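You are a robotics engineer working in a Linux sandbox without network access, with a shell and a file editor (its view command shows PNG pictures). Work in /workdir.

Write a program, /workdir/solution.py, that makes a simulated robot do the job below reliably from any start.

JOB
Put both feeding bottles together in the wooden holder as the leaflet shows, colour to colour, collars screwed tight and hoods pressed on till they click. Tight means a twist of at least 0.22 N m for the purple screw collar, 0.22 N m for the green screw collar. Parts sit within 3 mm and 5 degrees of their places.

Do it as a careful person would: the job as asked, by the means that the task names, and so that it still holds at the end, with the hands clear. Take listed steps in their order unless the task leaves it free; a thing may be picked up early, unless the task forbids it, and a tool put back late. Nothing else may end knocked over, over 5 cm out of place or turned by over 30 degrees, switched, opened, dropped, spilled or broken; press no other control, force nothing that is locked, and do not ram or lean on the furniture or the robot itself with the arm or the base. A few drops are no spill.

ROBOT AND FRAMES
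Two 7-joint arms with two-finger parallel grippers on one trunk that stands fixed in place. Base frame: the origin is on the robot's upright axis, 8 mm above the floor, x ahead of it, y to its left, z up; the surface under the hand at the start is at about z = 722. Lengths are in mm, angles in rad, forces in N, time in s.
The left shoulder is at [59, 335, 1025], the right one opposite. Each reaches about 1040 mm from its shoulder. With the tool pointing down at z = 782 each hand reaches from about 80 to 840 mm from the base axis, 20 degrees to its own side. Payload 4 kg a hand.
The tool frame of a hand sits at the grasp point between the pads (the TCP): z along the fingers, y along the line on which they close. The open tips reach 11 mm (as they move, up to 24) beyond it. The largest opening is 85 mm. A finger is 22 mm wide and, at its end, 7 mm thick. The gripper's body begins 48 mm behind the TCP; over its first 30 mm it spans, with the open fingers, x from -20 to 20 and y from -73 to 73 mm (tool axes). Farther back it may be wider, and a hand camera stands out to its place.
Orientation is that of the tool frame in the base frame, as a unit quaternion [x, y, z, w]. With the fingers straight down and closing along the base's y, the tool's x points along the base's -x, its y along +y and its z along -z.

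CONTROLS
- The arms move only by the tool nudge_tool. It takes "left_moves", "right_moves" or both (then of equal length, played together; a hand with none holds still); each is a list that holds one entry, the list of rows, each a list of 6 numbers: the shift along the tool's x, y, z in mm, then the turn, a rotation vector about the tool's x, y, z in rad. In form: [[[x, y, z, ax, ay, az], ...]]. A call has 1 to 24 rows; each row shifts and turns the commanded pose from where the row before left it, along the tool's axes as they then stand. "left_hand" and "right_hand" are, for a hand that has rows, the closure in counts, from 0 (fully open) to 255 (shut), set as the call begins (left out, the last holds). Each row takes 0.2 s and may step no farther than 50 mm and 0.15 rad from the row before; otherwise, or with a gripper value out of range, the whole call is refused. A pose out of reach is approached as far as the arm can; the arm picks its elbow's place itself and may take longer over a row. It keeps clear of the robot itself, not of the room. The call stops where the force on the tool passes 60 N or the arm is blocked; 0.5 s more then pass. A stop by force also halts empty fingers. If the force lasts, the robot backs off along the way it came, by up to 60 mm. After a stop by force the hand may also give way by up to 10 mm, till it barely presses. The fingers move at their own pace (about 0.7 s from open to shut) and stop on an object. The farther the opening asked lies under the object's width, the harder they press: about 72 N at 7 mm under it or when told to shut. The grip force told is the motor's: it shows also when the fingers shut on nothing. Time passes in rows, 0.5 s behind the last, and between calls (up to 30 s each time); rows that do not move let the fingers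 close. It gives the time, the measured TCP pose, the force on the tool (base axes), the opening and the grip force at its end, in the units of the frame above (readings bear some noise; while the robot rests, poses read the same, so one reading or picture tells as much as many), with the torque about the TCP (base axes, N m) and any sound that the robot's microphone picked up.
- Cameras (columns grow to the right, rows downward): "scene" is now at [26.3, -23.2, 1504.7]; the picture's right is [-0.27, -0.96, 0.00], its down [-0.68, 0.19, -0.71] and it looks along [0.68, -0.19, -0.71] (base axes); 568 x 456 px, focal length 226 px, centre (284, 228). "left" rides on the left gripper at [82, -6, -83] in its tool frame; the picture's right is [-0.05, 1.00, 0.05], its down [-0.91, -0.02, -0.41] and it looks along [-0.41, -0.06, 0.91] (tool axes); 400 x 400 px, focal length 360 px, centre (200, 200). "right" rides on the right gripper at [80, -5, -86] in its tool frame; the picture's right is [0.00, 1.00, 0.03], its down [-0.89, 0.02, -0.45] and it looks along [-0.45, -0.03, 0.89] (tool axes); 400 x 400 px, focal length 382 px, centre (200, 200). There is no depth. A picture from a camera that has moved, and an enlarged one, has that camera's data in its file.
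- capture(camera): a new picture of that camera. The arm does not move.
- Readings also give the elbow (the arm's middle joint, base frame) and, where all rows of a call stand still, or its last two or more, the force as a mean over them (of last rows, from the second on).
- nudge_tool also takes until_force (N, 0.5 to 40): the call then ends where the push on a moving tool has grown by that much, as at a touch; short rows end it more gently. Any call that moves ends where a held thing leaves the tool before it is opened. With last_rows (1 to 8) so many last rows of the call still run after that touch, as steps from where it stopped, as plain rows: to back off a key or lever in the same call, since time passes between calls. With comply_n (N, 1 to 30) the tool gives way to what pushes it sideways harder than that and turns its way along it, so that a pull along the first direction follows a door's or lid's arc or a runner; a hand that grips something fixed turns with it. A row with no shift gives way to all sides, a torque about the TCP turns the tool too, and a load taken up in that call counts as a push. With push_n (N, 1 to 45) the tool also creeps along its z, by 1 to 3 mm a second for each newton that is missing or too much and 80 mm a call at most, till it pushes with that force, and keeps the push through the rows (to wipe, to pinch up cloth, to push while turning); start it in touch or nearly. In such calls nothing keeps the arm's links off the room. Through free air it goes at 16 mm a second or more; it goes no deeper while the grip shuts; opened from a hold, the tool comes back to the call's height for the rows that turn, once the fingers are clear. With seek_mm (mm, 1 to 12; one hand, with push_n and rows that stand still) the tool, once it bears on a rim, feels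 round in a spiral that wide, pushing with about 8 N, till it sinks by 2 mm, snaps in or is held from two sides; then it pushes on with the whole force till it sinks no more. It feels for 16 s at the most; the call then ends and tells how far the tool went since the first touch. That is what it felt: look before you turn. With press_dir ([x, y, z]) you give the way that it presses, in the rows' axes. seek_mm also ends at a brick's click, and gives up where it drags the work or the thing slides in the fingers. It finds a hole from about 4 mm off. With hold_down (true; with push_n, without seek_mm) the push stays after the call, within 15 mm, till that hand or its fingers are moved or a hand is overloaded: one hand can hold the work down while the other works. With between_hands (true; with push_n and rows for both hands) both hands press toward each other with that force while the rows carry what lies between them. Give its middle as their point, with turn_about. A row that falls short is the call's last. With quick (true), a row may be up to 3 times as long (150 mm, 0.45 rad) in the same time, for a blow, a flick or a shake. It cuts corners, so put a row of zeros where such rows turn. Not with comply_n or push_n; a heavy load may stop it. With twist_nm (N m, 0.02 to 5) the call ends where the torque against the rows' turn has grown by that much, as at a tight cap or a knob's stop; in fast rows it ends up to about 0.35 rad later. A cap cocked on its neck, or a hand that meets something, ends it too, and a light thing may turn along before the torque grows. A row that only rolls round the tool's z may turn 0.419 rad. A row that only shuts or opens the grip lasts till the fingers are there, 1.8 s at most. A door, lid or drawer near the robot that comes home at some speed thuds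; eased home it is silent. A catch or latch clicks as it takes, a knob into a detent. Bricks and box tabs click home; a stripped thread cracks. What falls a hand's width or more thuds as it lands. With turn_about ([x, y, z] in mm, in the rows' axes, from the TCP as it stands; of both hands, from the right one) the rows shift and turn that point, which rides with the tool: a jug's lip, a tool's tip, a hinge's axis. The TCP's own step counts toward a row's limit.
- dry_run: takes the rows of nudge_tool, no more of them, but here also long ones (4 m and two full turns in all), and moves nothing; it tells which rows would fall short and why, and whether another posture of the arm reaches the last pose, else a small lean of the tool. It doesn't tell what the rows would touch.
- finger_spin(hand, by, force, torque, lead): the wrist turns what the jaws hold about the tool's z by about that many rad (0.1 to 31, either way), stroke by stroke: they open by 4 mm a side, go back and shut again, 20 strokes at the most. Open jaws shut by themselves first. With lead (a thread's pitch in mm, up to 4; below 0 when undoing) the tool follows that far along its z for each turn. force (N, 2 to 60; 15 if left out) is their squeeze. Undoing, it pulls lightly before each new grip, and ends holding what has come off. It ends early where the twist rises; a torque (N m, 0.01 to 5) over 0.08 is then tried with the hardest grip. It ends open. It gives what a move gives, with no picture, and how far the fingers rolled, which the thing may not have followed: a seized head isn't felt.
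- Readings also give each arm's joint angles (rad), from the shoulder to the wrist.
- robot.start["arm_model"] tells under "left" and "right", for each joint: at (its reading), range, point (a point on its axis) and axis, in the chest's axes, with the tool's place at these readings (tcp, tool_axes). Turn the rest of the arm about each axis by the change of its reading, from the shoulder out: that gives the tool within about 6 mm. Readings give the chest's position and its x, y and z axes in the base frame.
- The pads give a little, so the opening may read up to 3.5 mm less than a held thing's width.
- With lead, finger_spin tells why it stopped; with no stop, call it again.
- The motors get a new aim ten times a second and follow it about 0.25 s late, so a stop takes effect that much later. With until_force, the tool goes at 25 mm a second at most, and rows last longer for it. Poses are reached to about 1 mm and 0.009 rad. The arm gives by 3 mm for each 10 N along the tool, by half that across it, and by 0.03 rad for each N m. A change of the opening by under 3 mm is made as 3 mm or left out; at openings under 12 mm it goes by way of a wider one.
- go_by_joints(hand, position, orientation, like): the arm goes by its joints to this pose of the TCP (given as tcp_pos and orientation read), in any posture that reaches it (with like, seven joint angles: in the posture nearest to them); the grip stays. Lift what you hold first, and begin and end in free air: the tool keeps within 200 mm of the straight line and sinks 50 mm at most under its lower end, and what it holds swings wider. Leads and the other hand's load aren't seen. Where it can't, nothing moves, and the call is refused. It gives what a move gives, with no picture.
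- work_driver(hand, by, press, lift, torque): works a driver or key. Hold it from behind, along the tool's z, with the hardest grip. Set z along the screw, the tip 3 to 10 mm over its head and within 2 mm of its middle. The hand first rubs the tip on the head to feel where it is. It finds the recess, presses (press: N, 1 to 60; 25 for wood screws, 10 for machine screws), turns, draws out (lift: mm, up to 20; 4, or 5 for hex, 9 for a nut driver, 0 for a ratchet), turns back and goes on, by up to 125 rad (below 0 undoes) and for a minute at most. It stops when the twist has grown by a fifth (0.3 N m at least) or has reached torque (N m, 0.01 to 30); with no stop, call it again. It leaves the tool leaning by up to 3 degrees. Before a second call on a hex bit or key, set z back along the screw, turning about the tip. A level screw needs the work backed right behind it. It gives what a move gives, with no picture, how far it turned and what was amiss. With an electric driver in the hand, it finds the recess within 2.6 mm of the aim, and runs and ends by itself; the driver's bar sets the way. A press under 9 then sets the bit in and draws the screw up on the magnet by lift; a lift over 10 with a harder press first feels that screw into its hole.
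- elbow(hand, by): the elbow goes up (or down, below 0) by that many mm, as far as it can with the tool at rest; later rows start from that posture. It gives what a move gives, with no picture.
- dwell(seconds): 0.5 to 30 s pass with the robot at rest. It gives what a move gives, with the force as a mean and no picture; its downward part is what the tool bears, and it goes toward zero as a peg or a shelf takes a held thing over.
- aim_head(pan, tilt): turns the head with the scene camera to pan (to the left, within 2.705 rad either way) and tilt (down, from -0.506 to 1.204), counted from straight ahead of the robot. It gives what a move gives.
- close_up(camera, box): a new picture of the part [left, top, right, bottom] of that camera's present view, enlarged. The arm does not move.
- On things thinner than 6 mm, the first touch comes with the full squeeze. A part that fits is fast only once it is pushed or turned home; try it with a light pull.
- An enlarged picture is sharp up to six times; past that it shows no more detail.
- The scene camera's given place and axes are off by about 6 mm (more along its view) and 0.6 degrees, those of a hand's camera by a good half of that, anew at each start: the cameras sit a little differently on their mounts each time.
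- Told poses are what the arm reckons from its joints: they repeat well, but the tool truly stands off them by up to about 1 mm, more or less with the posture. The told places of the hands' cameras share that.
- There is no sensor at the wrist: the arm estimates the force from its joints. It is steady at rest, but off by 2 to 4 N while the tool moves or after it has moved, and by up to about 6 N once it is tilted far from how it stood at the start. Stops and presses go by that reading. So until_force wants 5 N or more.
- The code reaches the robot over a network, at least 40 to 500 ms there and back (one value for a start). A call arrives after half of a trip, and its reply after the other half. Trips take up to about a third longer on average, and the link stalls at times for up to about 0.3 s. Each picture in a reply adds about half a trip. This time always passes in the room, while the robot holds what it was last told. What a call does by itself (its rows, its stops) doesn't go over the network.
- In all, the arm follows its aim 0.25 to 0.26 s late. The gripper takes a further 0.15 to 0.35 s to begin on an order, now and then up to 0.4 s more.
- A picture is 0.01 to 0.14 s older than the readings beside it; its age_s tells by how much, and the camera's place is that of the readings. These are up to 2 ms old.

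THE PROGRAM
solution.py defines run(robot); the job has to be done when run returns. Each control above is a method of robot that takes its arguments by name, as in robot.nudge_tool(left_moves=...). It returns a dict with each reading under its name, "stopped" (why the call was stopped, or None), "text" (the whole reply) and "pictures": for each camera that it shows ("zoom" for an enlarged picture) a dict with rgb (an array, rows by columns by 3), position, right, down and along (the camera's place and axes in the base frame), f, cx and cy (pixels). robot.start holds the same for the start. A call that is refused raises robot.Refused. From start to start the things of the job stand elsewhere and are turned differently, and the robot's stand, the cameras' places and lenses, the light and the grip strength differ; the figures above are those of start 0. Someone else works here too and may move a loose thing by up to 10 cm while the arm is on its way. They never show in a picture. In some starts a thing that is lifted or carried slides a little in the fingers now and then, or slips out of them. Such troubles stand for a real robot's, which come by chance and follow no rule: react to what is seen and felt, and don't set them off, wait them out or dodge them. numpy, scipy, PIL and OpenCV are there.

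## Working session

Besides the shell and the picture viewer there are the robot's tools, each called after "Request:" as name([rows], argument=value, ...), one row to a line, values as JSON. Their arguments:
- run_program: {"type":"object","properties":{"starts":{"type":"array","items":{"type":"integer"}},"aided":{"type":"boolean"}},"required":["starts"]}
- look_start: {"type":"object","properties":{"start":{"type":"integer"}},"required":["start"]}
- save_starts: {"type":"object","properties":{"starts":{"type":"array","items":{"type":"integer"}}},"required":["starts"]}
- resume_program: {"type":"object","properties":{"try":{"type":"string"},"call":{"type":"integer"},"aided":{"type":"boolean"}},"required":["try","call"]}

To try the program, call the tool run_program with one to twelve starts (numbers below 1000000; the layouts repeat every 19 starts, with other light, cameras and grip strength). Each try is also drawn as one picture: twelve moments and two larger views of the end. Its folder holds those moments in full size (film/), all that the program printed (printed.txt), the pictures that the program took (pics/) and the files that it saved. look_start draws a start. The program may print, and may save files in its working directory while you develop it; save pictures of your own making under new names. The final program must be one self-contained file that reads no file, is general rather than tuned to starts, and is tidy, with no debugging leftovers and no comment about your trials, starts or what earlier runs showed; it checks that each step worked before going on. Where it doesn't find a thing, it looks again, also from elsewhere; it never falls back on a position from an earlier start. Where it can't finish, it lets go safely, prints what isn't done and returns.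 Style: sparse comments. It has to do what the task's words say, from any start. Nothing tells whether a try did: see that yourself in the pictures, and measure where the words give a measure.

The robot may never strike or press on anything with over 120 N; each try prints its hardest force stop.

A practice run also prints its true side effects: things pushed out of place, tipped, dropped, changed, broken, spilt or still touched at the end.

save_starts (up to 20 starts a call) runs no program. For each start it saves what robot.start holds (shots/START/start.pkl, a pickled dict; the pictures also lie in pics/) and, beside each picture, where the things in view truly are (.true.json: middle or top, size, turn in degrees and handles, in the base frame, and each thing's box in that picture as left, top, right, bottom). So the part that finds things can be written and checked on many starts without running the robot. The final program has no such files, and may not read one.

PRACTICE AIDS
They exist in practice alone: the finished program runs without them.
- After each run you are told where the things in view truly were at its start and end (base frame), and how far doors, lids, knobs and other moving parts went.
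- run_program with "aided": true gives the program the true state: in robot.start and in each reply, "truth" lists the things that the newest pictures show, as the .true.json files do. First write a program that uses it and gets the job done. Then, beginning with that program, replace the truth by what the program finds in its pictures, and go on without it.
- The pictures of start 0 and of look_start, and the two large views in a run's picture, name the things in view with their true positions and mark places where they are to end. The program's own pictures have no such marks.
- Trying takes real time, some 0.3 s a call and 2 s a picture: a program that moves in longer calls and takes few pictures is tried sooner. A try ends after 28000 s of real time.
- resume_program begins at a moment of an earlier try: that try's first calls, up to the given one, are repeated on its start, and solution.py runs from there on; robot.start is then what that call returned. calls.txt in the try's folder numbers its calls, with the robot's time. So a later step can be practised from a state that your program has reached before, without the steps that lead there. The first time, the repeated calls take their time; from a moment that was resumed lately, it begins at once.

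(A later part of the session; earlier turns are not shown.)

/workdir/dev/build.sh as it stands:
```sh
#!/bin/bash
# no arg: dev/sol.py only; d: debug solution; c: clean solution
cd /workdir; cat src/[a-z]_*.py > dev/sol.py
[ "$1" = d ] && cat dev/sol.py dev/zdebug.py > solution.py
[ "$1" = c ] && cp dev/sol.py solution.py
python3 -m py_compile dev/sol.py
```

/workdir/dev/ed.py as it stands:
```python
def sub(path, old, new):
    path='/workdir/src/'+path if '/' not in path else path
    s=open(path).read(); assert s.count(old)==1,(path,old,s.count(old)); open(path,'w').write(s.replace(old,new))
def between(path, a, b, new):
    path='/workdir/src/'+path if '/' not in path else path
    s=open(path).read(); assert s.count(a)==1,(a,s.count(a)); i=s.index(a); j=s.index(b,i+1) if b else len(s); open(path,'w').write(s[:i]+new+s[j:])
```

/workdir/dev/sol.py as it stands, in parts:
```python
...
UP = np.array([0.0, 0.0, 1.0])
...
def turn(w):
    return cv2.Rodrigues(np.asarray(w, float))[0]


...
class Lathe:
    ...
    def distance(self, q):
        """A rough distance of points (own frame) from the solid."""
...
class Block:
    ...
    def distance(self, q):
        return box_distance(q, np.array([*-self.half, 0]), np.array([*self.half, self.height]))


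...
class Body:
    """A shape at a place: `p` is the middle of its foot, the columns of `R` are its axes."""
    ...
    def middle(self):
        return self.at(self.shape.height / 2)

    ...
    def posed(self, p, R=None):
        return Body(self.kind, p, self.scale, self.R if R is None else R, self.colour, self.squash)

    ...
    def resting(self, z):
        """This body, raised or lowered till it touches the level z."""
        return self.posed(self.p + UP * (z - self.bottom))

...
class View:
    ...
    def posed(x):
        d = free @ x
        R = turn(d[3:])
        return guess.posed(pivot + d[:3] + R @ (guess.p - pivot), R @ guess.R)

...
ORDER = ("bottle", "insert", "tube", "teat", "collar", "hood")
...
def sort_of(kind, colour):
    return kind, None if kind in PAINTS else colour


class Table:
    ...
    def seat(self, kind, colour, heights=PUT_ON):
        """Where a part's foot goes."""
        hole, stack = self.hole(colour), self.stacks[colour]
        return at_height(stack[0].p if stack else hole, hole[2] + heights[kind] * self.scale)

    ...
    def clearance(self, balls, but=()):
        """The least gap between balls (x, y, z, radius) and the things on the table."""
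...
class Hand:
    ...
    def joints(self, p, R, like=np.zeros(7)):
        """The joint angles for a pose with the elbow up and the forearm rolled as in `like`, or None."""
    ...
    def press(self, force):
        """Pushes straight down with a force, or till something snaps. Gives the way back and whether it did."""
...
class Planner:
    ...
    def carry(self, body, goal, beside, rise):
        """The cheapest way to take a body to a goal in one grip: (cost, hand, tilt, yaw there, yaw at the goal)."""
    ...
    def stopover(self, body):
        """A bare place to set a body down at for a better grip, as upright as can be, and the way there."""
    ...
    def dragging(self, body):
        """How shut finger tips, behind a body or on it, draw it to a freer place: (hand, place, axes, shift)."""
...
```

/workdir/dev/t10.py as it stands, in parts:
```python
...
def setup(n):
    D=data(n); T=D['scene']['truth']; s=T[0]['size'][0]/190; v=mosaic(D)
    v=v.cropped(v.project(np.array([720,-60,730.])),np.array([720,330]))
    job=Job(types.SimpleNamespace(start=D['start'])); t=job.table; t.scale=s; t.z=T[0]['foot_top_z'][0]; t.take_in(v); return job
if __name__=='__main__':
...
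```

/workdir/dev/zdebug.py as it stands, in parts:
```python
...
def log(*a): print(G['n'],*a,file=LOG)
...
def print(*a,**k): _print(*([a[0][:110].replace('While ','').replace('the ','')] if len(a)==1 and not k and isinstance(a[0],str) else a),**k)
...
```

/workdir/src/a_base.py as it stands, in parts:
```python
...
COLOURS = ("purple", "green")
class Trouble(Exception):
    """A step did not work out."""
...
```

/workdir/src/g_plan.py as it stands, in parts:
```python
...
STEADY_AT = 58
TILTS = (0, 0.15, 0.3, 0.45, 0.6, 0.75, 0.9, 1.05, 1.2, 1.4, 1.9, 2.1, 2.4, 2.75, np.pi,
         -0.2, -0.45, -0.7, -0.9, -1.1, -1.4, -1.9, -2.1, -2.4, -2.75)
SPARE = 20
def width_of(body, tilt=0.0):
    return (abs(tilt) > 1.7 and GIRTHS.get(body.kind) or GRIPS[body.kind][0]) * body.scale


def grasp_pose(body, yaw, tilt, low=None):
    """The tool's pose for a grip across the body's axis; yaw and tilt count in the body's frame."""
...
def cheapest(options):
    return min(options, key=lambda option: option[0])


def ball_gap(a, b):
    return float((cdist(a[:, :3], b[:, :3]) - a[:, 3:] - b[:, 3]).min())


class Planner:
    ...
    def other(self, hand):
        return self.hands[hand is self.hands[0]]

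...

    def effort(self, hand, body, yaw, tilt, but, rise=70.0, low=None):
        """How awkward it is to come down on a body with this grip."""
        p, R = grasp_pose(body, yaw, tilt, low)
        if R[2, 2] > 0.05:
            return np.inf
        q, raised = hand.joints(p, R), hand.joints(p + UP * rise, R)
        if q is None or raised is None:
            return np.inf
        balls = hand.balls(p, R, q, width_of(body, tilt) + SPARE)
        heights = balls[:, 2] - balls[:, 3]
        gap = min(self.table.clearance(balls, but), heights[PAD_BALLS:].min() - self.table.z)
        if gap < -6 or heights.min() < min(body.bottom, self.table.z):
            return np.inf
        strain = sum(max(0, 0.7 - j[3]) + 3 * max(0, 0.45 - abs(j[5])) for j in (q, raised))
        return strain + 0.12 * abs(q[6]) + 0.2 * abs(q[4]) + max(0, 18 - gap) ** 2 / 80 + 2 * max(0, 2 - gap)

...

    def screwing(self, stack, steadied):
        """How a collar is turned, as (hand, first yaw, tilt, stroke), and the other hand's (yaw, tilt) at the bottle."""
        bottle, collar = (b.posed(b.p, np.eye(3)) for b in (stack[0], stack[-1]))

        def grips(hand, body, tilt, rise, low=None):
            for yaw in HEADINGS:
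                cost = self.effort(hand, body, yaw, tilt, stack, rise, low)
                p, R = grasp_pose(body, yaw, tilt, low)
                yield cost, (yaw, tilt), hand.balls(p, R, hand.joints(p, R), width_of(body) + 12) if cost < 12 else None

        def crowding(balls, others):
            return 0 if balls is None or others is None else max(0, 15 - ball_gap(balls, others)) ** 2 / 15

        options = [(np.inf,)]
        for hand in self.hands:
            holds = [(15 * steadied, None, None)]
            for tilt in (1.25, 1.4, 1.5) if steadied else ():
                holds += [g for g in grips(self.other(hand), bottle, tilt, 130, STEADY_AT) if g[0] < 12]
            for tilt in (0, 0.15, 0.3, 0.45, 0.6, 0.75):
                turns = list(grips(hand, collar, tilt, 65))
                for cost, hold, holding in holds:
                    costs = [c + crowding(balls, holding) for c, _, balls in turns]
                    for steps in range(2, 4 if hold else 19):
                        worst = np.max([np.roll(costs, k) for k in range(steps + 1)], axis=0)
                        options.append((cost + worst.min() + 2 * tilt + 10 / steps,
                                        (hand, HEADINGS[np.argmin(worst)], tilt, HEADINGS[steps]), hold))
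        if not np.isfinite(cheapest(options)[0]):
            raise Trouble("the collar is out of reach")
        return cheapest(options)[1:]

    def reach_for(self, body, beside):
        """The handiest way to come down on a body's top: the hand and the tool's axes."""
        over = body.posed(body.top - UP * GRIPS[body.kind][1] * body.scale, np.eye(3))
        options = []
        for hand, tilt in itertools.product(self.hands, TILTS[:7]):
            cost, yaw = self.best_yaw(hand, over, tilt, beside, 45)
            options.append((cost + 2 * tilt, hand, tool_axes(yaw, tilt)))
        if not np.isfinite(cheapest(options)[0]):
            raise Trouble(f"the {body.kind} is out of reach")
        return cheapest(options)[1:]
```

```bash
cd /workdir/dev; sed -i 's/t.take_in(v); return job/t.rim=Sighting(v,t).rim(); t.take_in(v); return job/' t10.py; cat > t25.py <<'E'
from t10 import *
job=setup(26); t=job.table
old=[b for b in t.loose if b.sort==('bottle','green')][0]; t.loose.remove(old)
for x,y,a in((871,163,1.57),(871,163,0),(871,163,3.14),(960,150,1.2),(800,-450,1)):
    b=old.posed(np.array([x,y,750.]),turn(UP*a)@turn([0,1.571,0])).resting(t.z); t.loose.append(b); t0=time.time()
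    c=job.plan.carry(b,b.posed(t.seat('bottle','green'),np.eye(3)),[],70)[0]; o=job.plan.stopover(b); t1=time.time()
    try: d=job.plan.dragging(b); d=(d[0].name,d[1]-b.middle,d[3])
    except Trouble as e: d=e
    print(x,y,a,'carry %.1f %s %.2f'%(c[0],c[1].name,c[2]),'via %.1f %.2f lean %.2f'%(o[0],o[2],o[5].lean),'%.0fs'%(t1-t0),d,'%.0fs'%(time.time()-t1)); t.loose.remove(b)
E
python3 t25.py; python3 t10.py | cut -c1-330; cd ..; dev/build.sh d
```

```text
871 163 1.57 carry 2.8 left 1.20 via 2.8 1.20 lean 0.00 0s ('left', array([50.27, 31.7 , 26.27]), array([-51.96, -30.  ,   0.  ])) 0s
871 163 0 carry inf left 0.00 via 3.5 2.40 lean 1.57 2s ('left', array([57.29, 40.12, 23.72]), array([-51.96, -30.  ,   0.  ])) 0s
871 163 3.14 carry 4.5 left 1.20 via 4.6 1.20 lean 0.00 0s ('left', array([38.27, 60.53, 26.47]), array([-30.  , -51.96,   0.  ])) 0s
960 150 1.2 carry inf left 0.00 via inf 0.00 lean 0.00 3s ('left', array([-12.2 ,  82.  ,  23.72]), array([ -0., -60.,   0.])) 0s
800 -450 1 carry 28.8 right -1.40 via 3.0 -1.90 lean 1.57 2s ('right', array([ 29.39, -58.94,  26.27]), array([-30.  ,  51.96,   0.  ])) 0s
19 4s bo:r 0.00 c0.1 | bo:r 0.30 c0.4 | in:r 0.00 c0.0 | in:r 0.00 c0.0 | tu:r 0.45 c0.7 | tu:r 0.30 c0.6 | te:r 0.00 c0.0 | te:r 0.00 c0.1 | co:r 0.15 c0.2 | [r 0.00 270 None] | [r 0.00 45 1.4] | co:r 0.00 c0.0 | [r 0.00 270 None] | [r 0.00 45 1.4] | ho:r 0.00 c0.0 | ho:r 0.00 c0.0
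20 5s bo:VIA l 0.00 c0.0 | bo:r 0.45 c0.8 | in:r 0.00 c0.0 | in:r 0.00 c0.0 | tu:r 1.20 c1.3 | tu:l 0.45 c0.5 | te:r 0.00 c0.5 | te:r 0.30 c0.3 | co:r 0.00 c0.1 | [r 0.00 270 None] | [r 0.00 45 1.5] | co:r 0.00 c0.0 | [r 0.00 270 None] | [r 0.00 45 1.4] | ho:VIA l 0.00 c0.0 | ho:r 0.00 c0.0
21 4s bo:r 0.00 c0.0 | bo:r 0.15 c0.2 | in:r 0.00 c0.0 | in:VIA l 0.15 c0.2 | tu:r 1.20 c1.4 | tu:l 1.40 c1.4 | te:r 0.00 c0.0 | te:r 0.00 c0.0 | co:r 0.00 c0.0 | [r 0.00 270 None] | [r 0.00 270 None] | co:r 0.00 c0.0 | [r 0.00 270 None] | [r 0.00 45 1.4] | ho:r 0.45 c0.5 | ho:r 0.30 c0.4
22 4s bo:r 0.00 c0.0 | bo:r 0.00 c0.0 | in:l 0.30 c0.4 | in:l 0.15 c0.2 | tu:l 0.45 c0.6 | tu:l 0.15 c0.3 | te:r 0.00 c0.0 | te:r -0.20 c0.7 | co:r 0.00 c0.1 | [r 0.00 270 None] | [r 0.00 45 1.5] | co:r 0.15 c0.2 | [r 0.00 270 None] | [r 0.00 45 1.5] | ho:r 0.00 c0.0 | ho:r 0.00 c0.0
23 4s bo:l 0.30 c0.6 | bo:r 0.00 c0.0 | in:l 0.30 c0.5 | in:r 0.00 c0.0 | tu:r 0.45 c0.7 | tu:l 0.15 c0.3 | te:l 0.30 c0.4 | te:l 0.15 c0.2 | co:r 0.30 c0.6 | [r 0.45 105 None] | [r 0.45 45 1.25] | co:r 0.00 c0.1 | [r 0.00 270 None] | [r 0.00 45 1.4] | ho:l 0.30 c0.5 | ho:r 0.00 c0.1
24 4s bo:l 0.30 c0.4 | bo:r 0.00 c0.1 | in:r 0.00 c0.1 | in:r 0.00 c0.0 | tu:l 0.15 c0.4 | tu:l 0.45 c0.5 | te:r 0.00 c0.0 | te:r 0.00 c0.2 | co:l 0.15 c0.2 | [r 0.00 270 None] | [r 0.00 45 1.4] | co:r 0.00 c0.0 | [r 0.00 270 None] | [r 0.00 45 1.4] | ho:l 0.15 c0.2 | ho:r 0.00 c0.0
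25 4s bo:l 0.15 c0.2 | bo:r 0.00 c0.0 | in:r 0.00 c0.1 | in:r 0.00 c0.0 | tu:l 0.30 c0.5 | tu:l 0.15 c0.2 | te:r 0.15 c0.2 | te:r 0.00 c0.0 | co:r 0.15 c0.2 | [r 0.00 270 None] | [r 0.00 45 1.4] | co:r 0.00 c0.0 | [r 0.00 270 None] | [r 0.00 45 1.5] | ho:l 0.15 c0.4 | ho:l 0.00 c0.0
26 4s bo:r 0.30 c0.4 | bo:l 0.45 c0.7 | in:r 0.30 c0.7 | in:r 0.15 c0.2 | tu:l 0.30 c0.6 | tu:r 0.45 c0.5 | te:l 0.30 c0.4 | te:r 0.15 c0.4 | co:r 0.30 c0.4 | [l 0.30 105 None] | [r 0.45 45 1.25] | co:r 0.15 c0.2 | [r 0.00 270 None] | [r 0.00 45 1.5] | ho:r 0.30 c0.4 | ho:r 0.15 c0.4
```

Request:
run_program(starts=[38,39,59,41,42,43,63,45], aided=true)

```text
start 38: the program ran to its end; ended at 831 s after 503 calls; force stops 0; side effects: none; picture: runs/035_start38/film.png
truly, at the start (base frame, mm): bottle holder middle [661.0, -291.0, 740.0], turned -108.0 degrees; purple feeding bottle middle [708.0, -120.0, 781.0], turned -160.0 degrees; vent tube middle [711.0, 200.0, 776.0], turned -41.0 degrees; latex teat middle [582.0, -2.0, 745.0], turned -78.0 degrees; green feeding bottle middle [604.0, 222.0, 781.0], turned -10.0 degrees; vent insert middle [531.0, -200.0, 732.0], turned 100.0 degrees; vent tube middle [703.0, 153.0, 776.0], turned 67.0 degrees; latex teat middle [690.0, -6.0, 745.0], turned -16.0 degrees; purple screw collar middle [535.0, 230.0, 732.0], turned -81.0 degrees; purple bottle hood middle [526.0, -506.0, 748.0], turned 28.0 degrees; green screw collar middle [581.0, 115.0, 732.0], turned 89.0 degrees; green bottle hood middle [493.0, 96.0, 748.0], turned -167.0 degrees; tube stand middle [707.0, 177.0, 740.0], turned -99.0 degrees
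truly, at the end (base frame, mm): bottle holder middle [654.0, -291.0, 740.0], turned -108.0 degrees; purple feeding bottle middle [670.0, -245.0, 791.0], turned 179.0 degrees; vent tube middle [670.0, -245.0, 823.0], turned -100.0 degrees; latex teat middle [670.0, -245.0, 874.0], turned -110.0 degrees; green feeding bottle middle [639.0, -337.0, 791.0], turned -54.0 degrees; vent tube middle [639.0, -337.0, 823.0], turned 28.0 degrees; latex teat middle [639.0, -337.0, 874.0], turned -75.0 degrees; purple screw collar middle [670.0, -245.0, 847.0], turned 134.0 degrees; purple bottle hood middle [670.0, -245.0, 876.0], turned 55.0 degrees; green screw collar middle [639.0, -337.0, 847.0], turned -79.0 degrees; green bottle hood middle [639.0, -337.0, 876.0], turned 148.0 degrees
Both bottles are put together.
real 1186 cpu 39

start 39: the program ran to its end; ended at 1951 s after 985 calls; force stops 0; side effects: none; picture: runs/035_start39/film.png
truly, at the start (base frame, mm): bottle holder middle [652.0, -223.0, 741.0], turned 103.0 degrees; purple feeding bottle middle [846.0, -485.0, 782.0], turned -159.0 degrees; vent insert middle [539.0, 9.0, 734.0], turned -45.0 degrees; vent tube middle [783.0, 205.0, 777.0], turned -17.0 degrees; latex teat middle [747.0, -266.0, 746.0], turned -39.0 degrees; green feeding bottle middle [636.0, 215.0, 782.0], turned 92.0 degrees; vent insert middle [542.0, -391.0, 734.0], turned 79.0 degrees; vent tube middle [758.0, 165.0, 777.0], turned 129.0 degrees; latex teat middle [498.0, 281.0, 746.0], turned 151.0 degrees; purple screw collar middle [475.0, 73.0, 733.0], turned -77.0 degrees; purple bottle hood middle [656.0, 0.0, 750.0], turned -172.0 degrees; green screw collar middle [462.0, -345.0, 733.0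], turned -68.0 degrees; green bottle hood middle [605.0, 347.0, 750.0], turned 25.0 degrees; tube stand middle [771.0, 185.0, 741.0], turned -122.0 degrees
truly, at the end (base frame, mm): bottle holder middle [658.0, -216.0, 741.0], turned 57.0 degrees; purple feeding bottle middle [684.0, -177.0, 792.0], turned -123.0 degrees; vent insert middle [684.0, -176.0, 851.0], turned -69.0 degrees; vent tube middle [684.0, -176.0, 823.0], turned -69.0 degrees; green feeding bottle middle [632.0, -256.0, 792.0], turned 132.0 degrees; vent tube middle [632.0, -256.0, 823.0], turned 42.0 degrees; latex teat middle [684.0, -176.0, 873.0], turned 86.0 degrees; purple screw collar middle [684.0, -177.0, 851.0], turned 119.0 degrees; purple bottle hood middle [684.0, -177.0, 879.0], turned 175.0 degrees; green screw collar middle [632.0, -256.0, 850.0], turned 76.0 degrees; green bottle hood middle [632.0, -256.0, 878.0], turned -36.0 degrees
fastening green collar: collar has not come tight yet
fastening purple collar: collar has not come tight yet
fastening purple collar: collar has not come tight yet
fastening purple collar: collar has not come tight yet
fastening purple collar: collar has not come tight yet
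fastening purple collar: collar has not come tight yet
fastening green collar: collar has not come tight yet
Both bottles are put together.
real 4079 cpu 86

start 59: the program ran to its end; ended at 949 s after 541 calls; force stops 0; side effects: none; picture: runs/035_start59/film.png
truly, at the start (base frame, mm): bottle holder middle [701.0, -307.0, 751.0], turned 97.0 degrees; purple feeding bottle middle [500.0, 247.0, 791.0], turned -92.0 degrees; vent insert middle [783.0, 171.0, 743.0], turned 25.0 degrees; vent tube middle [708.0, 346.0, 786.0], turned 176.0 degrees; latex teat middle [537.0, -115.0, 755.0], turned 6.0 degrees; green feeding bottle middle [583.0, -537.0, 791.0], turned 170.0 degrees; vent insert middle [510.0, -38.0, 743.0], turned -46.0 degrees; vent tube middle [707.0, 300.0, 786.0], turned -128.0 degrees; latex teat middle [631.0, -78.0, 755.0], turned -176.0 degrees; purple screw collar middle [628.0, 14.0, 743.0], turned 172.0 degrees; purple bottle hood middle [566.0, 258.0, 759.0], turned 109.0 degrees; green screw collar middle [466.0, -257.0, 743.0], turned -172.0 degrees; green bottle hood middle [676.0, 204.0, 759.0], turned -51.0 degrees; tube stand middle [707.0, 323.0, 751.0], turned -92.0 degrees
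truly, at the end (base frame, mm): bottle holder middle [690.0, -304.0, 751.0], turned 96.0 degrees; purple feeding bottle middle [686.0, -258.0, 800.0], turned -177.0 degrees; vent insert middle [686.0, -258.0, 859.0], turned -105.0 degrees; vent tube middle [686.0, -258.0, 831.0], turned 33.0 degrees; green feeding bottle middle [696.0, -351.0, 800.0], turned -172.0 degrees; vent insert middle [696.0, -351.0, 859.0], turned 122.0 degrees; vent tube middle [695.0, -351.0, 831.0], turned 62.0 degrees; latex teat middle [686.0, -258.0, 880.0], turned 55.0 degrees; purple screw collar middle [686.0, -258.0, 854.0], turned 85.0 degrees; purple bottle hood middle [686.0, -258.0, 882.0], turned 67.0 degrees; green bottle hood middle [696.0, -351.0, 882.0], turned -97.0 degrees
placing insert of green bottle: right hand was stopped on its way: stopped (right hand): the
placing insert of purple bottle: left hand was stopped on its way: stopped (left hand): 
Both bottles are put together.
real 1293 cpu 55

start 41: the program ran to its end; ended at 849 s after 504 calls; force stops 0; side effects: none; picture: runs/035_start41/film.png
truly, at the start (base frame, mm): bottle holder middle [540.0, -209.0, 749.0], turned -89.0 degrees; purple feeding bottle middle [439.0, -144.0, 795.0], turned 158.0 degrees; vent insert middle [392.0, -377.0, 740.0], turned -158.0 degrees; vent tube middle [770.0, 190.0, 790.0], turned -157.0 degrees; latex teat middle [693.0, -280.0, 754.0], turned -55.0 degrees; green feeding bottle middle [388.0, -501.0, 795.0], turned -64.0 degrees; vent insert middle [384.0, -299.0, 740.0], turned 84.0 degrees; vent tube middle [795.0, 142.0, 790.0], turned 108.0 degrees; latex teat middle [647.0, -508.0, 754.0], turned 162.0 degrees; purple screw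 collar middle [558.0, 230.0, 740.0], turned -94.0 degrees; purple bottle hood middle [476.0, 56.0, 758.0], turned -102.0 degrees; green screw collar middle [703.0, -98.0, 740.0], turned 72.0 degrees; green bottle hood middle [636.0, 43.0, 758.0], turned -101.0 degrees; leaflet middle [891.0, -153.0, 857.0], turned -104.0 degrees
truly, at the end (base frame, mm): bottle holder middle [537.0, -207.0, 749.0], turned -89.0 degrees; purple feeding bottle middle [537.0, -153.0, 806.0], turned -94.0 degrees; vent tube middle [536.0, -153.0, 841.0], turned -82.0 degrees; green feeding bottle middle [539.0, -260.0, 806.0], turned 175.0 degrees; vent tube middle [538.0, -261.0, 841.0], turned -83.0 degrees; purple screw collar middle [537.0, -153.0, 868.0], turned -58.0 degrees; purple bottle hood middle [537.0, -153.0, 900.0], turned -129.0 degrees; green screw collar middle [539.0, -260.0, 868.0], turned 165.0 degrees; green bottle hood middle [539.0, -260.0, 900.0], turned -118.0 degrees
Both bottles are put together.
real 1145 cpu 38

start 42: the program ran to its end; ended at 1032 s after 581 calls; force stops 0; side effects: none; picture: runs/035_start42/film.png
truly, at the start (base frame, mm): bottle holder middle [688.0, -16.0, 756.0], turned 12.0 degrees; purple feeding bottle middle [550.0, 350.0, 797.0], turned 112.0 degrees; vent insert middle [776.0, 202.0, 748.0], turned 18.0 degrees; vent tube middle [668.0, 181.0, 792.0], turned -78.0 degrees; latex teat middle [715.0, 343.0, 760.0], turned 41.0 degrees; green feeding bottle middle [619.0, -260.0, 797.0], turned 9.0 degrees; vent insert middle [669.0, -153.0, 748.0], turned 37.0 degrees; vent tube middle [703.0, 147.0, 792.0], turned -9.0 degrees; latex teat middle [576.0, 250.0, 760.0], turned -83.0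 degrees; purple screw collar middle [639.0, -371.0, 747.0], turned -122.0 degrees; purple bottle hood middle [515.0, -193.0, 764.0], turned 128.0 degrees; green screw collar middle [488.0, 103.0, 747.0], turned -151.0 degrees; green bottle hood middle [721.0, -267.0, 764.0], turned -157.0 degrees; tube stand middle [685.0, 164.0, 756.0], turned -44.0 degrees
truly, at the end (base frame, mm): bottle holder middle [685.0, -16.0, 756.0], turned 10.0 degrees; purple feeding bottle middle [733.0, -8.0, 807.0], turned -169.0 degrees; vent insert middle [733.0, -8.0, 868.0], turned -150.0 degrees; vent tube middle [733.0, -8.0, 839.0], turned 90.0 degrees; latex teat middle [733.0, -8.0, 891.0], turned 179.0 degrees; green feeding bottle middle [638.0, -25.0, 807.0], turned 11.0 degrees; vent insert middle [638.0, -25.0, 868.0], turned 18.0 degrees; vent tube middle [637.0, -25.0, 839.0], turned -48.0 degrees; latex teat middle [637.0, -25.0, 891.0], turned -132.0 degrees; purple screw collar middle [733.0, -8.0, 864.0], turned -16.0 degrees; purple bottle hood middle [733.0, -8.0, 893.0], turned 128.0 degrees; green screw collar middle [638.0, -25.0, 864.0], turned 117.0 degrees; green bottle hood middle [638.0, -25.0, 893.0], turned -126.0 degrees
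placing purple hood: hood is not where it was seen
placing purple hood: hood is not where it was seen
Both bottles are put together.
real 1459 cpu 62

start 43: the program ran to its end; ended at 1898 s after 1179 calls; force stops 0; side effects: none; picture: runs/035_start43/film.png
truly, at the start (base frame, mm): bottle holder middle [577.0, -165.0, 755.0], turned -96.0 degrees; purple feeding bottle middle [826.0, 186.0, 795.0], turned 74.0 degrees; vent insert middle [541.0, 45.0, 747.0], turned -25.0 degrees; vent tube middle [713.0, 236.0, 791.0], turned 14.0 degrees; latex teat middle [511.0, 92.0, 760.0], turned -84.0 degrees; green feeding bottle middle [436.0, -475.0, 795.0], turned -138.0 degrees; vent insert middle [451.0, -297.0, 747.0], turned 121.0 degrees; vent tube middle [725.0, 191.0, 791.0], turned 168.0 degrees; latex teat middle [608.0, -297.0, 760.0], turned 142.0 degrees; purple screw collar middle [578.0, 255.0, 747.0], turned -128.0 degrees; purple bottle hood middle [724.0, 75.0, 763.0], turned 81.0 degrees; green screw collar middle [448.0, -129.0, 747.0], turned 115.0 degrees; green bottle hood middle [533.0, -429.0, 763.0], turned -18.0 degrees; leaflet middle [829.0, -216.0, 867.0], turned -79.0 degrees
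truly, at the end (base frame, mm): bottle holder middle [578.0, -171.0, 755.0], turned -112.0 degrees; purple feeding bottle middle [596.0, -127.0, 805.0], turned -179.0 degrees; green feeding bottle middle [561.0, -214.0, 805.0], turned -4.0 degrees; purple bottle hood middle [596.0, -127.0, 887.0], turned 52.0 degrees; green screw collar middle [561.0, -214.0, 860.0], turned -161.0 degrees; green bottle hood middle [561.0, -214.0, 888.0], turned 11.0 degrees
placing teat of green bottle: teat did not come up with hand
placing teat of green bottle: teat did not come up with hand
fastening purple collar: collar has not come tight yet
fastening purple collar: collar has not come tight yet
fastening green collar: collar has not come tight yet
fastening green collar: collar has not come tight yet
fastening green collar: collar has not come tight yet
fastening green collar: collar has not come tight yet
Both bottles are put together.
real 3828 cpu 100

start 63: the program ran to its end; ended at 1496 s after 930 calls; force stops 0; side effects: none; picture: runs/035_start63/film.png
truly, at the start (base frame, mm): bottle holder middle [605.0, -58.0, 740.0], turned -171.0 degrees; purple feeding bottle middle [504.0, 461.0, 784.0], turned -8.0 degrees; vent insert middle [463.0, 113.0, 732.0], turned 160.0 degrees; vent tube middle [629.0, 451.0, 779.0], turned -43.0 degrees; latex teat middle [616.0, 135.0, 745.0], turned 94.0 degrees; green feeding bottle middle [569.0, -302.0, 784.0], turned 152.0 degrees; vent insert middle [653.0, -181.0, 732.0], turned -28.0 degrees; vent tube middle [628.0, 399.0, 779.0], turned 32.0 degrees; latex teat middle [718.0, -238.0, 745.0], turned 155.0 degrees; purple screw collar middle [491.0, 260.0, 731.0], turned -28.0 degrees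; purple bottle hood middle [619.0, 268.0, 749.0], turned -35.0 degrees; green screw collar middle [636.0, -315.0, 731.0], turned -73.0 degrees; green bottle hood middle [686.0, 264.0, 749.0], turned 60.0 degrees; tube stand middle [628.0, 425.0, 740.0], turned -91.0 degrees
truly, at the end (base frame, mm): bottle holder middle [588.0, -55.0, 740.0], turned -174.0 degrees; purple feeding bottle middle [640.0, -50.0, 795.0], turned -91.0 degrees; vent tube middle [641.0, -50.0, 829.0], turned 132.0 degrees; latex teat middle [641.0, -50.0, 884.0], turned -81.0 degrees; green feeding bottle middle [537.0, -60.0, 795.0], turned 38.0 degrees; vent tube middle [537.0, -60.0, 829.0], turned -12.0 degrees; purple screw collar middle [640.0, -50.0, 855.0], turned 78.0 degrees; purple bottle hood middle [640.0, -50.0, 886.0], turned -68.0 degrees; green screw collar middle [537.0, -60.0, 858.0], turned -156.0 degrees; green bottle hood middle [537.0, -60.0, 888.0], turned 18.0 degrees; tube stand middle [629.0, 425.0, 740.0], turned -92.0 degrees
placing tube of purple bottle: tube did not come up with hand
placing teat of green bottle: teat is not where it was seen
placing purple collar: right hand was stopped on its way: stopped (right hand): held thing l
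fastening purple collar: collar has not come tight yet
fastening purple collar: collar has not come tight yet
fastening green collar: collar has not come tight yet
fastening green collar: collar has not come tight yet
Both bottles are put together.
real 2850 cpu 82

start 45: the program ran to its end; ended at 1045 s after 577 calls; force stops 0; side effects: none; picture: runs/035_start45/film.png
truly, at the start (base frame, mm): bottle holder middle [710.0, -30.0, 748.0], turned 74.0 degrees; purple feeding bottle middle [620.0, -275.0, 792.0], turned -118.0 degrees; vent insert middle [652.0, -529.0, 739.0], turned 89.0 degrees; vent tube middle [703.0, 216.0, 787.0], turned 163.0 degrees; latex teat middle [538.0, -273.0, 753.0], turned -83.0 degrees; green feeding bottle middle [874.0, 154.0, 792.0], turned -2.0 degrees; vent insert middle [525.0, -404.0, 739.0], turned -24.0 degrees; vent tube middle [698.0, 163.0, 787.0], turned 150.0 degrees; latex teat middle [482.0, -206.0, 753.0], turned -178.0 degrees; purple screw collar middle [790.0, -219.0, 739.0], turned -127.0 degrees; purple bottle hood middle [623.0, 65.0, 757.0], turned -27.0 degrees; green screw collar middle [530.0, 162.0, 739.0], turned 133.0 degrees; green bottle hood middle [486.0, -522.0, 757.0], turned -72.0 degrees; tube stand middle [700.0, 190.0, 748.0], turned -95.0 degrees
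truly, at the end (base frame, mm): bottle holder middle [714.0, -29.0, 748.0], turned 66.0 degrees; purple feeding bottle middle [735.0, 19.0, 803.0], turned -168.0 degrees; vent tube middle [736.0, 19.0, 838.0], turned 58.0 degrees; green feeding bottle middle [693.0, -77.0, 803.0], turned -6.0 degrees; vent tube middle [693.0, -76.0, 837.0], turned 112.0 degrees; purple screw collar middle [735.0, 19.0, 864.0], turned 1.0 degrees; purple bottle hood middle [735.0, 19.0, 895.0], turned -11.0 degrees; green screw collar middle [693.0, -77.0, 864.0], turned -54.0 degrees; green bottle hood middle [693.0, -77.0, 895.0], turned 20.0 degrees
Both bottles are put together.
real 1621 cpu 52
```

```bash
cd /workdir; cat > dev/sc <<'E'
#!/usr/bin/env python3
import sys,re,glob
out=''
for l in open(glob.glob('/workdir/runs/%s*/log.txt'%sys.argv[1])[0]):
    l=l.replace('array','').replace('np.float64',''); w=l.split(); N=[float(x) for x in re.findall(r'-?\d+\.?\d*',l)]
    if ' calibrate ->' in l: z,s=N[-2:]
    if ' screw ' in l and 't=' in l: on=1; out+='\n%s %s'%(w[0],w[3])
    elif ' push_home ' in l and 't=' in l: out+='\n%s push'%w[0]; on=2
    elif ' add ' in l: on=0
    elif ' recover ' in l: on=0
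    elif 'on' in dir() and on:
        if 'screwing' in l: out+=' '+''.join(w[3:])
        if 'press ->' in l: out+=' %.0fN:%.1f'%(N[-2],N[-1])
        if 'the torque grew' in l: out+=' T@%d'%N[1]
        elif ' > ' in l and on==1: out+=' >'+' '.join(w[8:16])
        if 'turn_home ->' in l: out+=' '+w[-1]
        if ' fit ' in l and w[2]!='bottle': out+=' [%s %.1f true %.1f]'%(w[2][:3],(N[6]-z)/s-10,(N[6]-N[-2]-z)/s-10)
print('z %.1f s %.3f'%(z,s),out)
E
chmod +x dev/sc; for r in 035_start39 035_start43 035_start63 035_start38 035_start42; do dev/sc $r; done
```

```text
z 724.8 s 0.951 
232 push [tea 123.4 true 122.8] 14N:160.6 [tea 122.3 true 122.8]
266 push [tea 123.5 true 122.8] 15N:158.9 [tea 122.5 true 122.8]
305 green ((right2.3604.71)None) [col 114.7 true 115.3] 29N:93.9 48N:93.5 48N:92.9 48N:93.7 T@3 True [col 114.7 true 115.3]
395 purple ((right2.6204.71)None) [col 114.5 true 115.3] 42N:93.3 25N:94.2 45N:92.9 >(right hand): the arm was blocked (hand on 45N:93.1 T@3 True [col 115.3 true 115.3]
457 purple ((right0.0000.79)(5.501.40)) [col 115.5 true 115.3] [col 114.9 true 115.3] 20N:93.4 T@6 25N:94.4 20N:93.0 T@5 True [col 114.3 true 115.3]
517 purple ((right0.0000.79)(5.501.40)) [col 115.0 true 114.2] [col 114.2 true 114.2] 42N:93.1 T@6 41N:92.8 T@5 True [col 114.0 true 114.2]
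573 purple ((right0.0000.79)(5.501.40)) [col 114.5 true 114.2] [col 114.1 true 114.2] 28N:93.7 T@6 42N:93.2 T@3 True [col 114.1 true 114.2]
625 purple ((right0.0000.79)(5.501.40)) [col 114.4 true 114.2] [col 114.1 true 114.2] 21N:93.6 T@5 42N:93.4 T@3 True [col 113.8 true 114.2]
678 purple ((right0.0000.79)(5.501.40)) [col 114.1 true 114.2] [col 113.4 true 114.3] 25N:93.5 26N:93.9 T@5 45N:93.0 T@14 True [col 113.1 true 113.2]
727 green ((right0.2600.79)(5.761.40)) [col 115.3 true 115.3] [col 114.6 true 115.3] 26N:92.7 44N:92.5 T@6 27N:93.4 T@5 True [col 114.1 true 114.3]
787 green ((right0.2600.79)(5.761.40)) [col 114.6 true 114.2] [col 114.0 true 114.3] 22N:92.8 31N:93.2 36N:93.3 34N:93.6 35N:93.0 28N:93.9 49N:92.9 33N:92.6 T@5 49N:93.1 T@12 True [col 111.9 true 112.1]
914 push [hoo 124.2 true 126.2] 42N:178.9 [hoo 121.5 true 125.1]
971 push [hoo 122.5 true 126.2] 29N:177.9 [hoo 120.3 true 124.1]
z 738.4 s 0.936 
214 push [tea 123.8 true 124.7] 18N:169.4 [tea 123.8 true 124.8]
319 push [tea 123.3 true 123.7] 18N:160.6 [tea 122.8 true 123.7]
361 purple ((right2.6204.71)None) [col 116.7 true 116.9] 45N:94.7 48N:95.7 T@6 49N:96.6 51N:112.5 50N:112.8 False [col 114.9 true 115.8]
438 purple ((right0.0000.79)(5.501.40)) [col 114.3 true 115.8] [col 114.3 true 115.8] 46N:95.0 48N:113.4 52N:95.3 50N:94.7 T@6 47N:111.9 48N:110.8 48N:109.9 False [col 112.1 true 113.7]
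548 purple ((right0.0000.79)(5.501.40)) [col 112.6 true 113.7] [col 112.4 true 113.7] 48N:110.0 47N:92.9 48N:110.9 48N:109.6 48N:107.8 48N:106.6 48N:108.5 48N:105.0 T@4 52N:92.6 T@4 True [col 109.4 true 110.5]
689 green ((right2.6204.71)None) [col 116.2 true 116.9] 45N:96.6 47N:96.4 49N:94.6 T@9 48N:110.8 54N:95.0 T@17 True [col 114.3 true 114.7]
768 green ((right0.5200.79)(6.021.40)) [col 113.6 true 114.7] [col 114.0 true 114.7] 49N:94.5 T@6 50N:94.6 51N:94.7 47N:109.8 False [col 112.8 true 113.7]
856 green ((right0.5200.79)(6.021.40)) [col 112.0 true 113.7] [col 112.5 true 113.7] 48N:94.7 T@6 52N:94.4 51N:94.6 49N:94.7 False [col 111.4 true 112.6]
951 green ((right0.5200.79)(6.021.40)) [col 111.5 true 112.6] [col 111.5 true 112.6] 52N:95.0 T@6 48N:111.0 48N:108.4 53N:94.7 False [col 110.4 true 111.5]
1038 green ((right0.5200.79)(6.021.40)) [col 109.9 true 111.5] [col 110.3 true 111.5] 50N:94.8 T@5 52N:94.5 51N:94.5 T@17 True [col 109.6 true 110.5]
1131 push [hoo 121.5 true 124.0] 27N:174.8 [hoo 118.8 true 121.8]
1165 push [hoo 122.4 true 124.0] 31N:174.8 [hoo 119.3 true 122.9]
z 722.0 s 1.027 
242 push [tea 123.5 true 124.8] 17N:158.1 [tea 123.6 true 124.8]
292 push [tea 123.5 true 124.8] 18N:157.9 [tea 123.5 true 124.8]
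357 purple ((right2.8804.71)None) [col 114.7 true 115.9] 46N:114.3 46N:95.5 T@12 46N:113.2 46N:112.4 47N:112.7 False [col 112.1 true 112.9]
426 purple ((right5.2400.79)(4.451.40)) [col 112.5 true 112.9] [col 111.9 true 112.9] 48N:95.7 T@6 47N:111.2 48N:110.8 46N:109.9 False [col 111.4 true 112.0]
506 purple ((right5.2400.79)(4.451.40)) [col 111.3 true 112.0] [col 110.8 true 112.0] 48N:108.7 50N:95.4 50N:95.5 T@5 48N:107.0 46N:107.2 47N:110.5 T@3 True [col 109.5 true 110.0]
624 green ((right2.8804.71)None) [col 114.9 true 115.9] 46N:95.1 50N:95.4 T@5 48N:111.1 48N:111.5 48N:111.0 False [col 113.6 true 113.9]
695 green ((right0.5200.79)(5.761.50)) [col 114.2 true 113.9] [col 112.7 true 113.9] 48N:92.9 T@3 46N:95.0 49N:94.4 48N:97.0 False [col 112.2 true 113.9]
783 green ((right0.5200.79)(5.761.50)) [col 113.4 true 112.9] [col 112.0 true 112.9] 49N:94.3 T@4 48N:97.4 48N:94.9 T@14 True [col 112.0 true 112.9]
876 push [hoo 121.7 true 123.7] 45N:175.2 [hoo 118.5 true 122.7]
916 push [hoo 122.2 true 126.6] 51N:178.0 [hoo 121.0 true 124.7]
z 722.6 s 0.962 
213 push [tea 123.6 true 124.5] 19N:169.3 [tea 123.8 true 124.5]
248 push [tea 124.0 true 124.5] 19N:169.9 [tea 123.5 true 124.5]
287 purple ((right2.6204.71)None) [col 117.5 true 118.2] 49N:118.0 50N:115.3 50N:112.9 50N:110.9 T@17 49N:110.9 T@3 True [col 109.4 true 109.9]
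373 green ((right2.3604.71)None) [col 117.4 true 118.2] 50N:116.9 51N:115.1 53N:112.3 51N:111.7 T@19 49N:111.0 T@3 True [col 110.1 true 109.9]
458 push [hoo 121.2 true 123.6] 45N:174.9 [hoo 118.2 true 122.6]
491 push [hoo 121.2 true 123.6] 26N:175.0 [hoo 118.5 true 122.6]
z 738.1 s 0.968 
208 push [tea 123.6 true 124.8] 15N:160.1 [tea 123.4 true 124.8]
246 push [tea 123.8 true 124.8] 16N:160.7 [tea 123.7 true 124.8]
286 purple ((right1.310.451.83)None) [col 117.3 true 117.7] 40N:116.9 40N:117.6 39N:116.0 38N:115.0 40N:114.2 40N:113.6 >(right hand): the arm was blocked; the commanded 40N:114.3 39N:113.3 41N:111.1 41N:110.9 40N:111.3 T@3 True [col 109.6 true 110.4]
415 green ((right2.8804.71)None) [col 117.3 true 117.7] 46N:117.1 47N:115.9 47N:113.6 47N:111.1 T@13 48N:111.3 T@3 True [col 110.2 true 110.4]
528 push [hoo 120.6 true 123.9] 18N:175.3 [hoo 119.1 true 122.9]
566 push [hoo 122.4 true 123.9] 42N:175.0 [hoo 119.6 true 122.9]
```

```bash
cd /workdir; grep -a "" runs/035_start39/calls.txt | sed -n 316,326p | cut -c1-260; for r in 38 39 59 41 42 43 63 45; do echo $r $(grep -a "asked 0.0" runs/035_start$r/log.txt | awk '{print $4 substr($0,index($0,"got")+3)}' | sed 's/right/r/; s/left/l/; s/ F /:/' | sed -n '1p;3,6p' | tr '\n' ' ') '|' $(grep -a "grip ->" runs/035_start$r/log.txt | grep -av "F 0$" | head -5 | awk '{print $6"/"$8":"$10}' | tr '\n' ' '); done; grep -ar "finger_spin" runs/*/calls.txt | cut -c1-200 | head -5
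```

```text
316 602.2 s nudge_tool
317 603.2 s nudge_tool
318 605.2 s nudge_tool
319 607.1 s nudge_tool
320 609.1 s nudge_tool
321 615.6 s nudge_tool
322 616.8 s nudge_tool
323 618.0 s nudge_tool
324 619.9 s nudge_tool
325 625.5 s nudge_tool
326 627.0 s nudge_tool
38 r 0.0:58 r 44.3:75 r 45.0:75 r 45.0:75 r 44.0:74 | 43.0/49.6:67 43.0/49.6:60 14.5/21.1:66 14.5/21.7:68 7.4/14.3:67
39 r 0.0:28 r 44.4:35 r 43.7:35 r 43.7:35 r 43.9:34 | 42.5/48.1:20 42.5/49.2:21 42.5/48.8:20 14.3/20.7:20 14.3/20.5:20
59 r 0.0:70 r 43.5:84 r 43.1:85 r 43.5:83 r 44.1:85 | 41.4/48.1:67 41.4/48.5:67 13.9/19.9:53 13.9/20.3:53 13.9/20.3:60
41 r 0.0:42 r 49.2:55 r 48.8:55 r 48.8:55 r 48.8:56 | 48.7/55.6:43 48.7/55.2:43 17.0/23.6:44 17.0/24.0:44 9.1/16.0:40
42 r 0.0:60 r 44.5:72 r 45.1:72 r 45.4:71 r 45.1:71 | 43.4/49.9:64 43.4/49.6:58 14.7/21.1:57 14.7/21.8:64 7.5/14.4:64
43 r 0.0:60 r 43.5:87 r 44.1:85 r 43.5:87 r 42.9:88 | 41.7/48.9:89 41.7/48.9:89 14.0/20.4:91 14.0/20.7:90 7.0/13.5:91
63 r 0.0:68 r 47.3:85 r 48.4:86 r 48.4:87 r 48.4:86 | 46.4/53.1:87 46.4/53.6:87 16.0/22.9:78 16.0/22.3:68 8.4/15.7:69
45 l 0.0:55 r 0.0:52 l 48.4:67 l 49.2:68 l 49.2:68 | 47.3/52.8:40 47.3/52.8:39 16.4/23.2:41 16.4/22.8:41 8.7/15.2:41
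runs/010_start0/calls.txt:81 174.2 s finger_spin
runs/010_start0/calls.txt:82 210.5 s finger_spin
runs/011_start0/calls.txt:81 177.1 s finger_spin
runs/011_start0/calls.txt:82 212.9 s finger_spin
```

```bash
cd /workdir/dev
cat > e1.py <<'E'
from ed import *
between('g_plan.py','    def screwing(','    def reach_for','''    def screwing(self, stack):
        """How a collar is turned, as (hand, first yaw, tilt, stroke), and the other hand's (yaw, tilt) at the bottle."""
        bottle, collar = (b.posed(b.p, np.eye(3)) for b in (stack[0], stack[-1]))
        yaws = np.arange(48) * np.pi / 24

        def grips(hand, body, tilt, rise, low=None):
            for yaw in yaws:
                cost = self.effort(hand, body, yaw, tilt, stack, rise, low, SPARE / 2)
                p, R = grasp_pose(body, yaw, tilt, low)
                balls = hand.balls(p, R, hand.joints(p, R), width_of(body) + SPARE / 2) if cost < 12 else None
                yield cost, (yaw, tilt), balls

        def crowding(balls, others):
            gap = 15 if balls is None or others is None else ball_gap(balls, others)
            return max(0, 15 - gap) ** 2 / 15

        options = [(np.inf,)]
        for hand in self.hands:
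            holds = [g for tilt in (1.1, 1.25, 1.4, 1.55) for g in grips(self.other(hand), bottle, tilt, 130, STEADY_AT)]
            holds = sorted((g for g in holds if g[0] < 12), key=lambda g: g[0]) + [(25, None, None)]
            for tilt in TILTS[:9]:
                turns = list(grips(hand, collar, tilt, 65))
                for cost, hold, holding in holds:
                    if cost + 2 * tilt > cheapest(options)[0]:
                        break
                    costs = [c + crowding(balls, holding) for c, _, balls in turns]
                    for steps in (2, 3, 4, 6, 8, 12, 16, 20, 24):
                        worst = np.max([np.roll(costs, k) for k in range(steps + 1)], axis=0)
                        options.append((cost + worst.min() + 2 * tilt + 10 / steps,
                                        (hand, yaws[np.argmin(worst)], tilt, yaws[steps]), hold))
        if not np.isfinite(cheapest(options)[0]):
            raise Trouble("the collar is out of reach")
        return cheapest(options)[1:]

''')
sub('g_plan.py','but, rise=70.0, low=None):','but, rise=70.0, low=None, spare=SPARE):')
sub('g_plan.py','width_of(body, tilt) + SPARE)\n        heights','width_of(body, tilt) + spare)\n        heights')
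E
python3 e1.py; ./build.sh; cat > t26.py <<'E'
from t10 import *
import sys
from multiprocessing import Pool
def f(n):
    job=setup(n); t=job.table; rng=np.random.default_rng(n); h0=t.holder; hoods=[b for b in t.loose if b.kind=='hood']; out=[]
    for k in range(7):
        t.holder=h0 if k==0 else h0.posed(h0.p+[*rng.uniform(-25,25,2),0],turn(UP*k*np.pi/7)@h0.R)
        t.loose=[b for b in hoods if t.holder.distance(b.middle[None])[0]>55]
        for c in COLOURS:
            t.stacks[c]=[]
            for kind in ORDER[:5]: t.stacks[c].append(Body(kind,t.seat(kind,c),t.scale,colour=sort_of(kind,c)[1]))
        for c in COLOURS:
            t0=time.time(); st=t.stacks[c]
            try:
                (h,y,tl,sk),hold=job.plan.screwing(st)
                if hold:
                    o=job.plan.other(h); p,R=grasp_pose(st[0],*hold,STEADY_AT); B=o.balls(p,R,o.joints(p,R),62)
                    g=min(ball_gap(B,h.balls(*P,h.joints(*P),56)) for P in[grasp_pose(st[-1],a,tl) for a in np.linspace(y,y-sk,9)])
                out.append('%s%.1f/%.0f/%s'%(h.name[0],tl,np.degrees(sk),'%.1f g%.0f,%.0f'%(hold[1],g,t.clearance(B,st)) if hold else 'NONE%s'%st[0].p[:2].round()))
            except Trouble: out.append('XXX')
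    return n,'%.1fs'%(time.time()-t0),' '.join(out)
for r in Pool(4).map(f,range(19,27)): print(*r)
E
python3 t26.py; grep -n "def tool_axes" -A8 ../src/a_base.py
```

```text
19 1.7s r0.0/90/1.4 g13,32 r0.0/90/1.4 g20,18 r0.0/90/1.4 g13,32 r0.0/180/1.6 g18,7 r0.0/90/1.4 g13,32 l0.9/15/1.1 g18,33 r0.0/90/1.4 g13,32 l0.8/22/1.1 g20,33 r0.0/90/1.4 g13,32 r0.0/90/1.4 g13,8 r0.0/90/1.4 g13,32 r0.0/90/1.4 g13,20 r0.0/90/1.4 g13,22 r0.0/90/1.4 g13,24
20 2.7s r0.0/90/1.4 g17,31 r0.0/90/1.4 g17,8 r0.0/90/1.4 g17,31 l0.6/60/1.4 g16,31 r0.0/90/1.4 g17,31 l0.6/60/1.4 g16,31 r0.0/90/1.4 g17,31 r0.0/90/1.4 g17,21 r0.0/90/1.4 g17,31 r0.0/90/1.4 g17,16 r0.0/90/1.4 g17,16 r0.0/90/1.4 g17,20 r0.0/90/1.4 g17,21 r0.0/90/1.4 g17,31
21 2.0s r0.0/90/1.4 g17,31 l0.9/22/1.4 g19,31 r0.0/90/1.4 g17,31 l0.9/15/1.1 g16,32 r0.0/90/1.4 g17,31 l1.1/22/1.4 g23,14 r0.0/90/1.4 g17,31 r0.3/45/1.2 g14,3 r0.0/90/1.4 g17,31 r0.0/90/1.4 g17,19 r0.0/90/1.4 g17,21 r0.5/45/1.4 g17,17 r0.0/90/1.4 g17,17 r0.0/90/1.4 g17,31
22 2.0s r0.0/180/1.6 g22,22 r0.0/180/1.6 g22,20 r0.0/180/1.6 g22,28 r0.0/90/1.4 g21,15 r0.0/180/1.6 g22,28 r0.1/90/1.2 g16,18 r0.0/180/1.6 g22,22 r0.0/90/1.4 g15,22 r0.0/180/1.6 g22,28 r0.0/180/1.6 g22,17 r0.0/180/1.6 g22,27 r0.0/180/1.6 g22,24 r0.0/180/1.6 g22,15 r0.0/180/1.6 g22,28
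23 1.0s r0.5/60/1.2 g13,18 r0.0/90/1.4 g13,32 r0.5/45/1.1 g16,31 r0.0/90/1.4 g13,32 l0.1/90/1.4 g17,18 r0.0/90/1.4 g13,19 l0.1/90/1.4 g17,32 r0.1/60/1.4 g15,25 l0.0/120/1.4 g13,17 r0.0/90/1.4 g19,20 l0.0/120/1.4 g13,32 l0.5/60/1.4 g13,17 r0.0/90/1.4 g13,32 l0.5/60/1.4 g19,19
24 1.0s r0.0/90/1.4 g17,31 r0.0/90/1.4 g17,20 r0.0/90/1.4 g17,31 r0.0/90/1.4 g23,16 r0.0/90/1.4 g17,31 l0.5/90/1.4 g19,31 r0.0/90/1.4 g17,31 l0.5/90/1.4 g19,17 r0.0/90/1.4 g17,31 r0.0/90/1.4 g11,13 r0.0/90/1.4 g17,28 r0.0/90/1.4 g14,16 r0.0/90/1.4 g17,24 r0.0/90/1.4 g14,26
25 0.6s r0.0/90/1.4 g15,19 r0.0/90/1.4 g14,32 r0.0/90/1.4 g14,22 r0.0/90/1.4 g14,34 r0.0/90/1.4 g14,26 r0.0/90/1.4 g14,17 r0.0/90/1.4 g14,34 r0.0/90/1.4 g20,22 r0.0/90/1.4 g14,33 r0.0/90/1.4 g20,18 r0.0/90/1.4 g14,34 l0.3/90/1.4 g15,34 l0.0/90/1.4 g15,32 r0.0/90/1.4 g15,15
26 0.5s r0.5/60/1.1 g13,34 r0.0/90/1.4 g17,19 l0.3/90/1.6 g18,14 r0.1/90/1.4 g15,32 l0.0/90/1.4 g16,34 r0.1/90/1.4 g15,20 r0.1/90/1.4 g15,32 l0.5/45/1.6 g15,18 r0.0/90/1.4 g17,21 r0.5/45/1.4 g16,16 r0.0/90/1.4 g17,28 r0.5/45/1.4 g16,22 r0.0/90/1.4 g17,33 r0.5/45/1.1 g13,36
77:def tool_axes(yaw, tilt=0.0):
78-    """Fingers down, camera on the side `yaw`, tips leaning to that side by `tilt`."""
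79-    return turn(UP * yaw) @ turn([0, -tilt, 0]) @ np.diag([1.0, -1.0, -1.0])
80-
81-
82-def tip_reach(opening):
83-    """How far the finger tips stand beyond the TCP."""
84-    return float(np.interp(opening, [0, 20, 35, 45, 55, 65, 75, 85], [24.3, 24.1, 23.0, 21.7, 20.0, 17.7, 14.8, 11.2]))
85-
```

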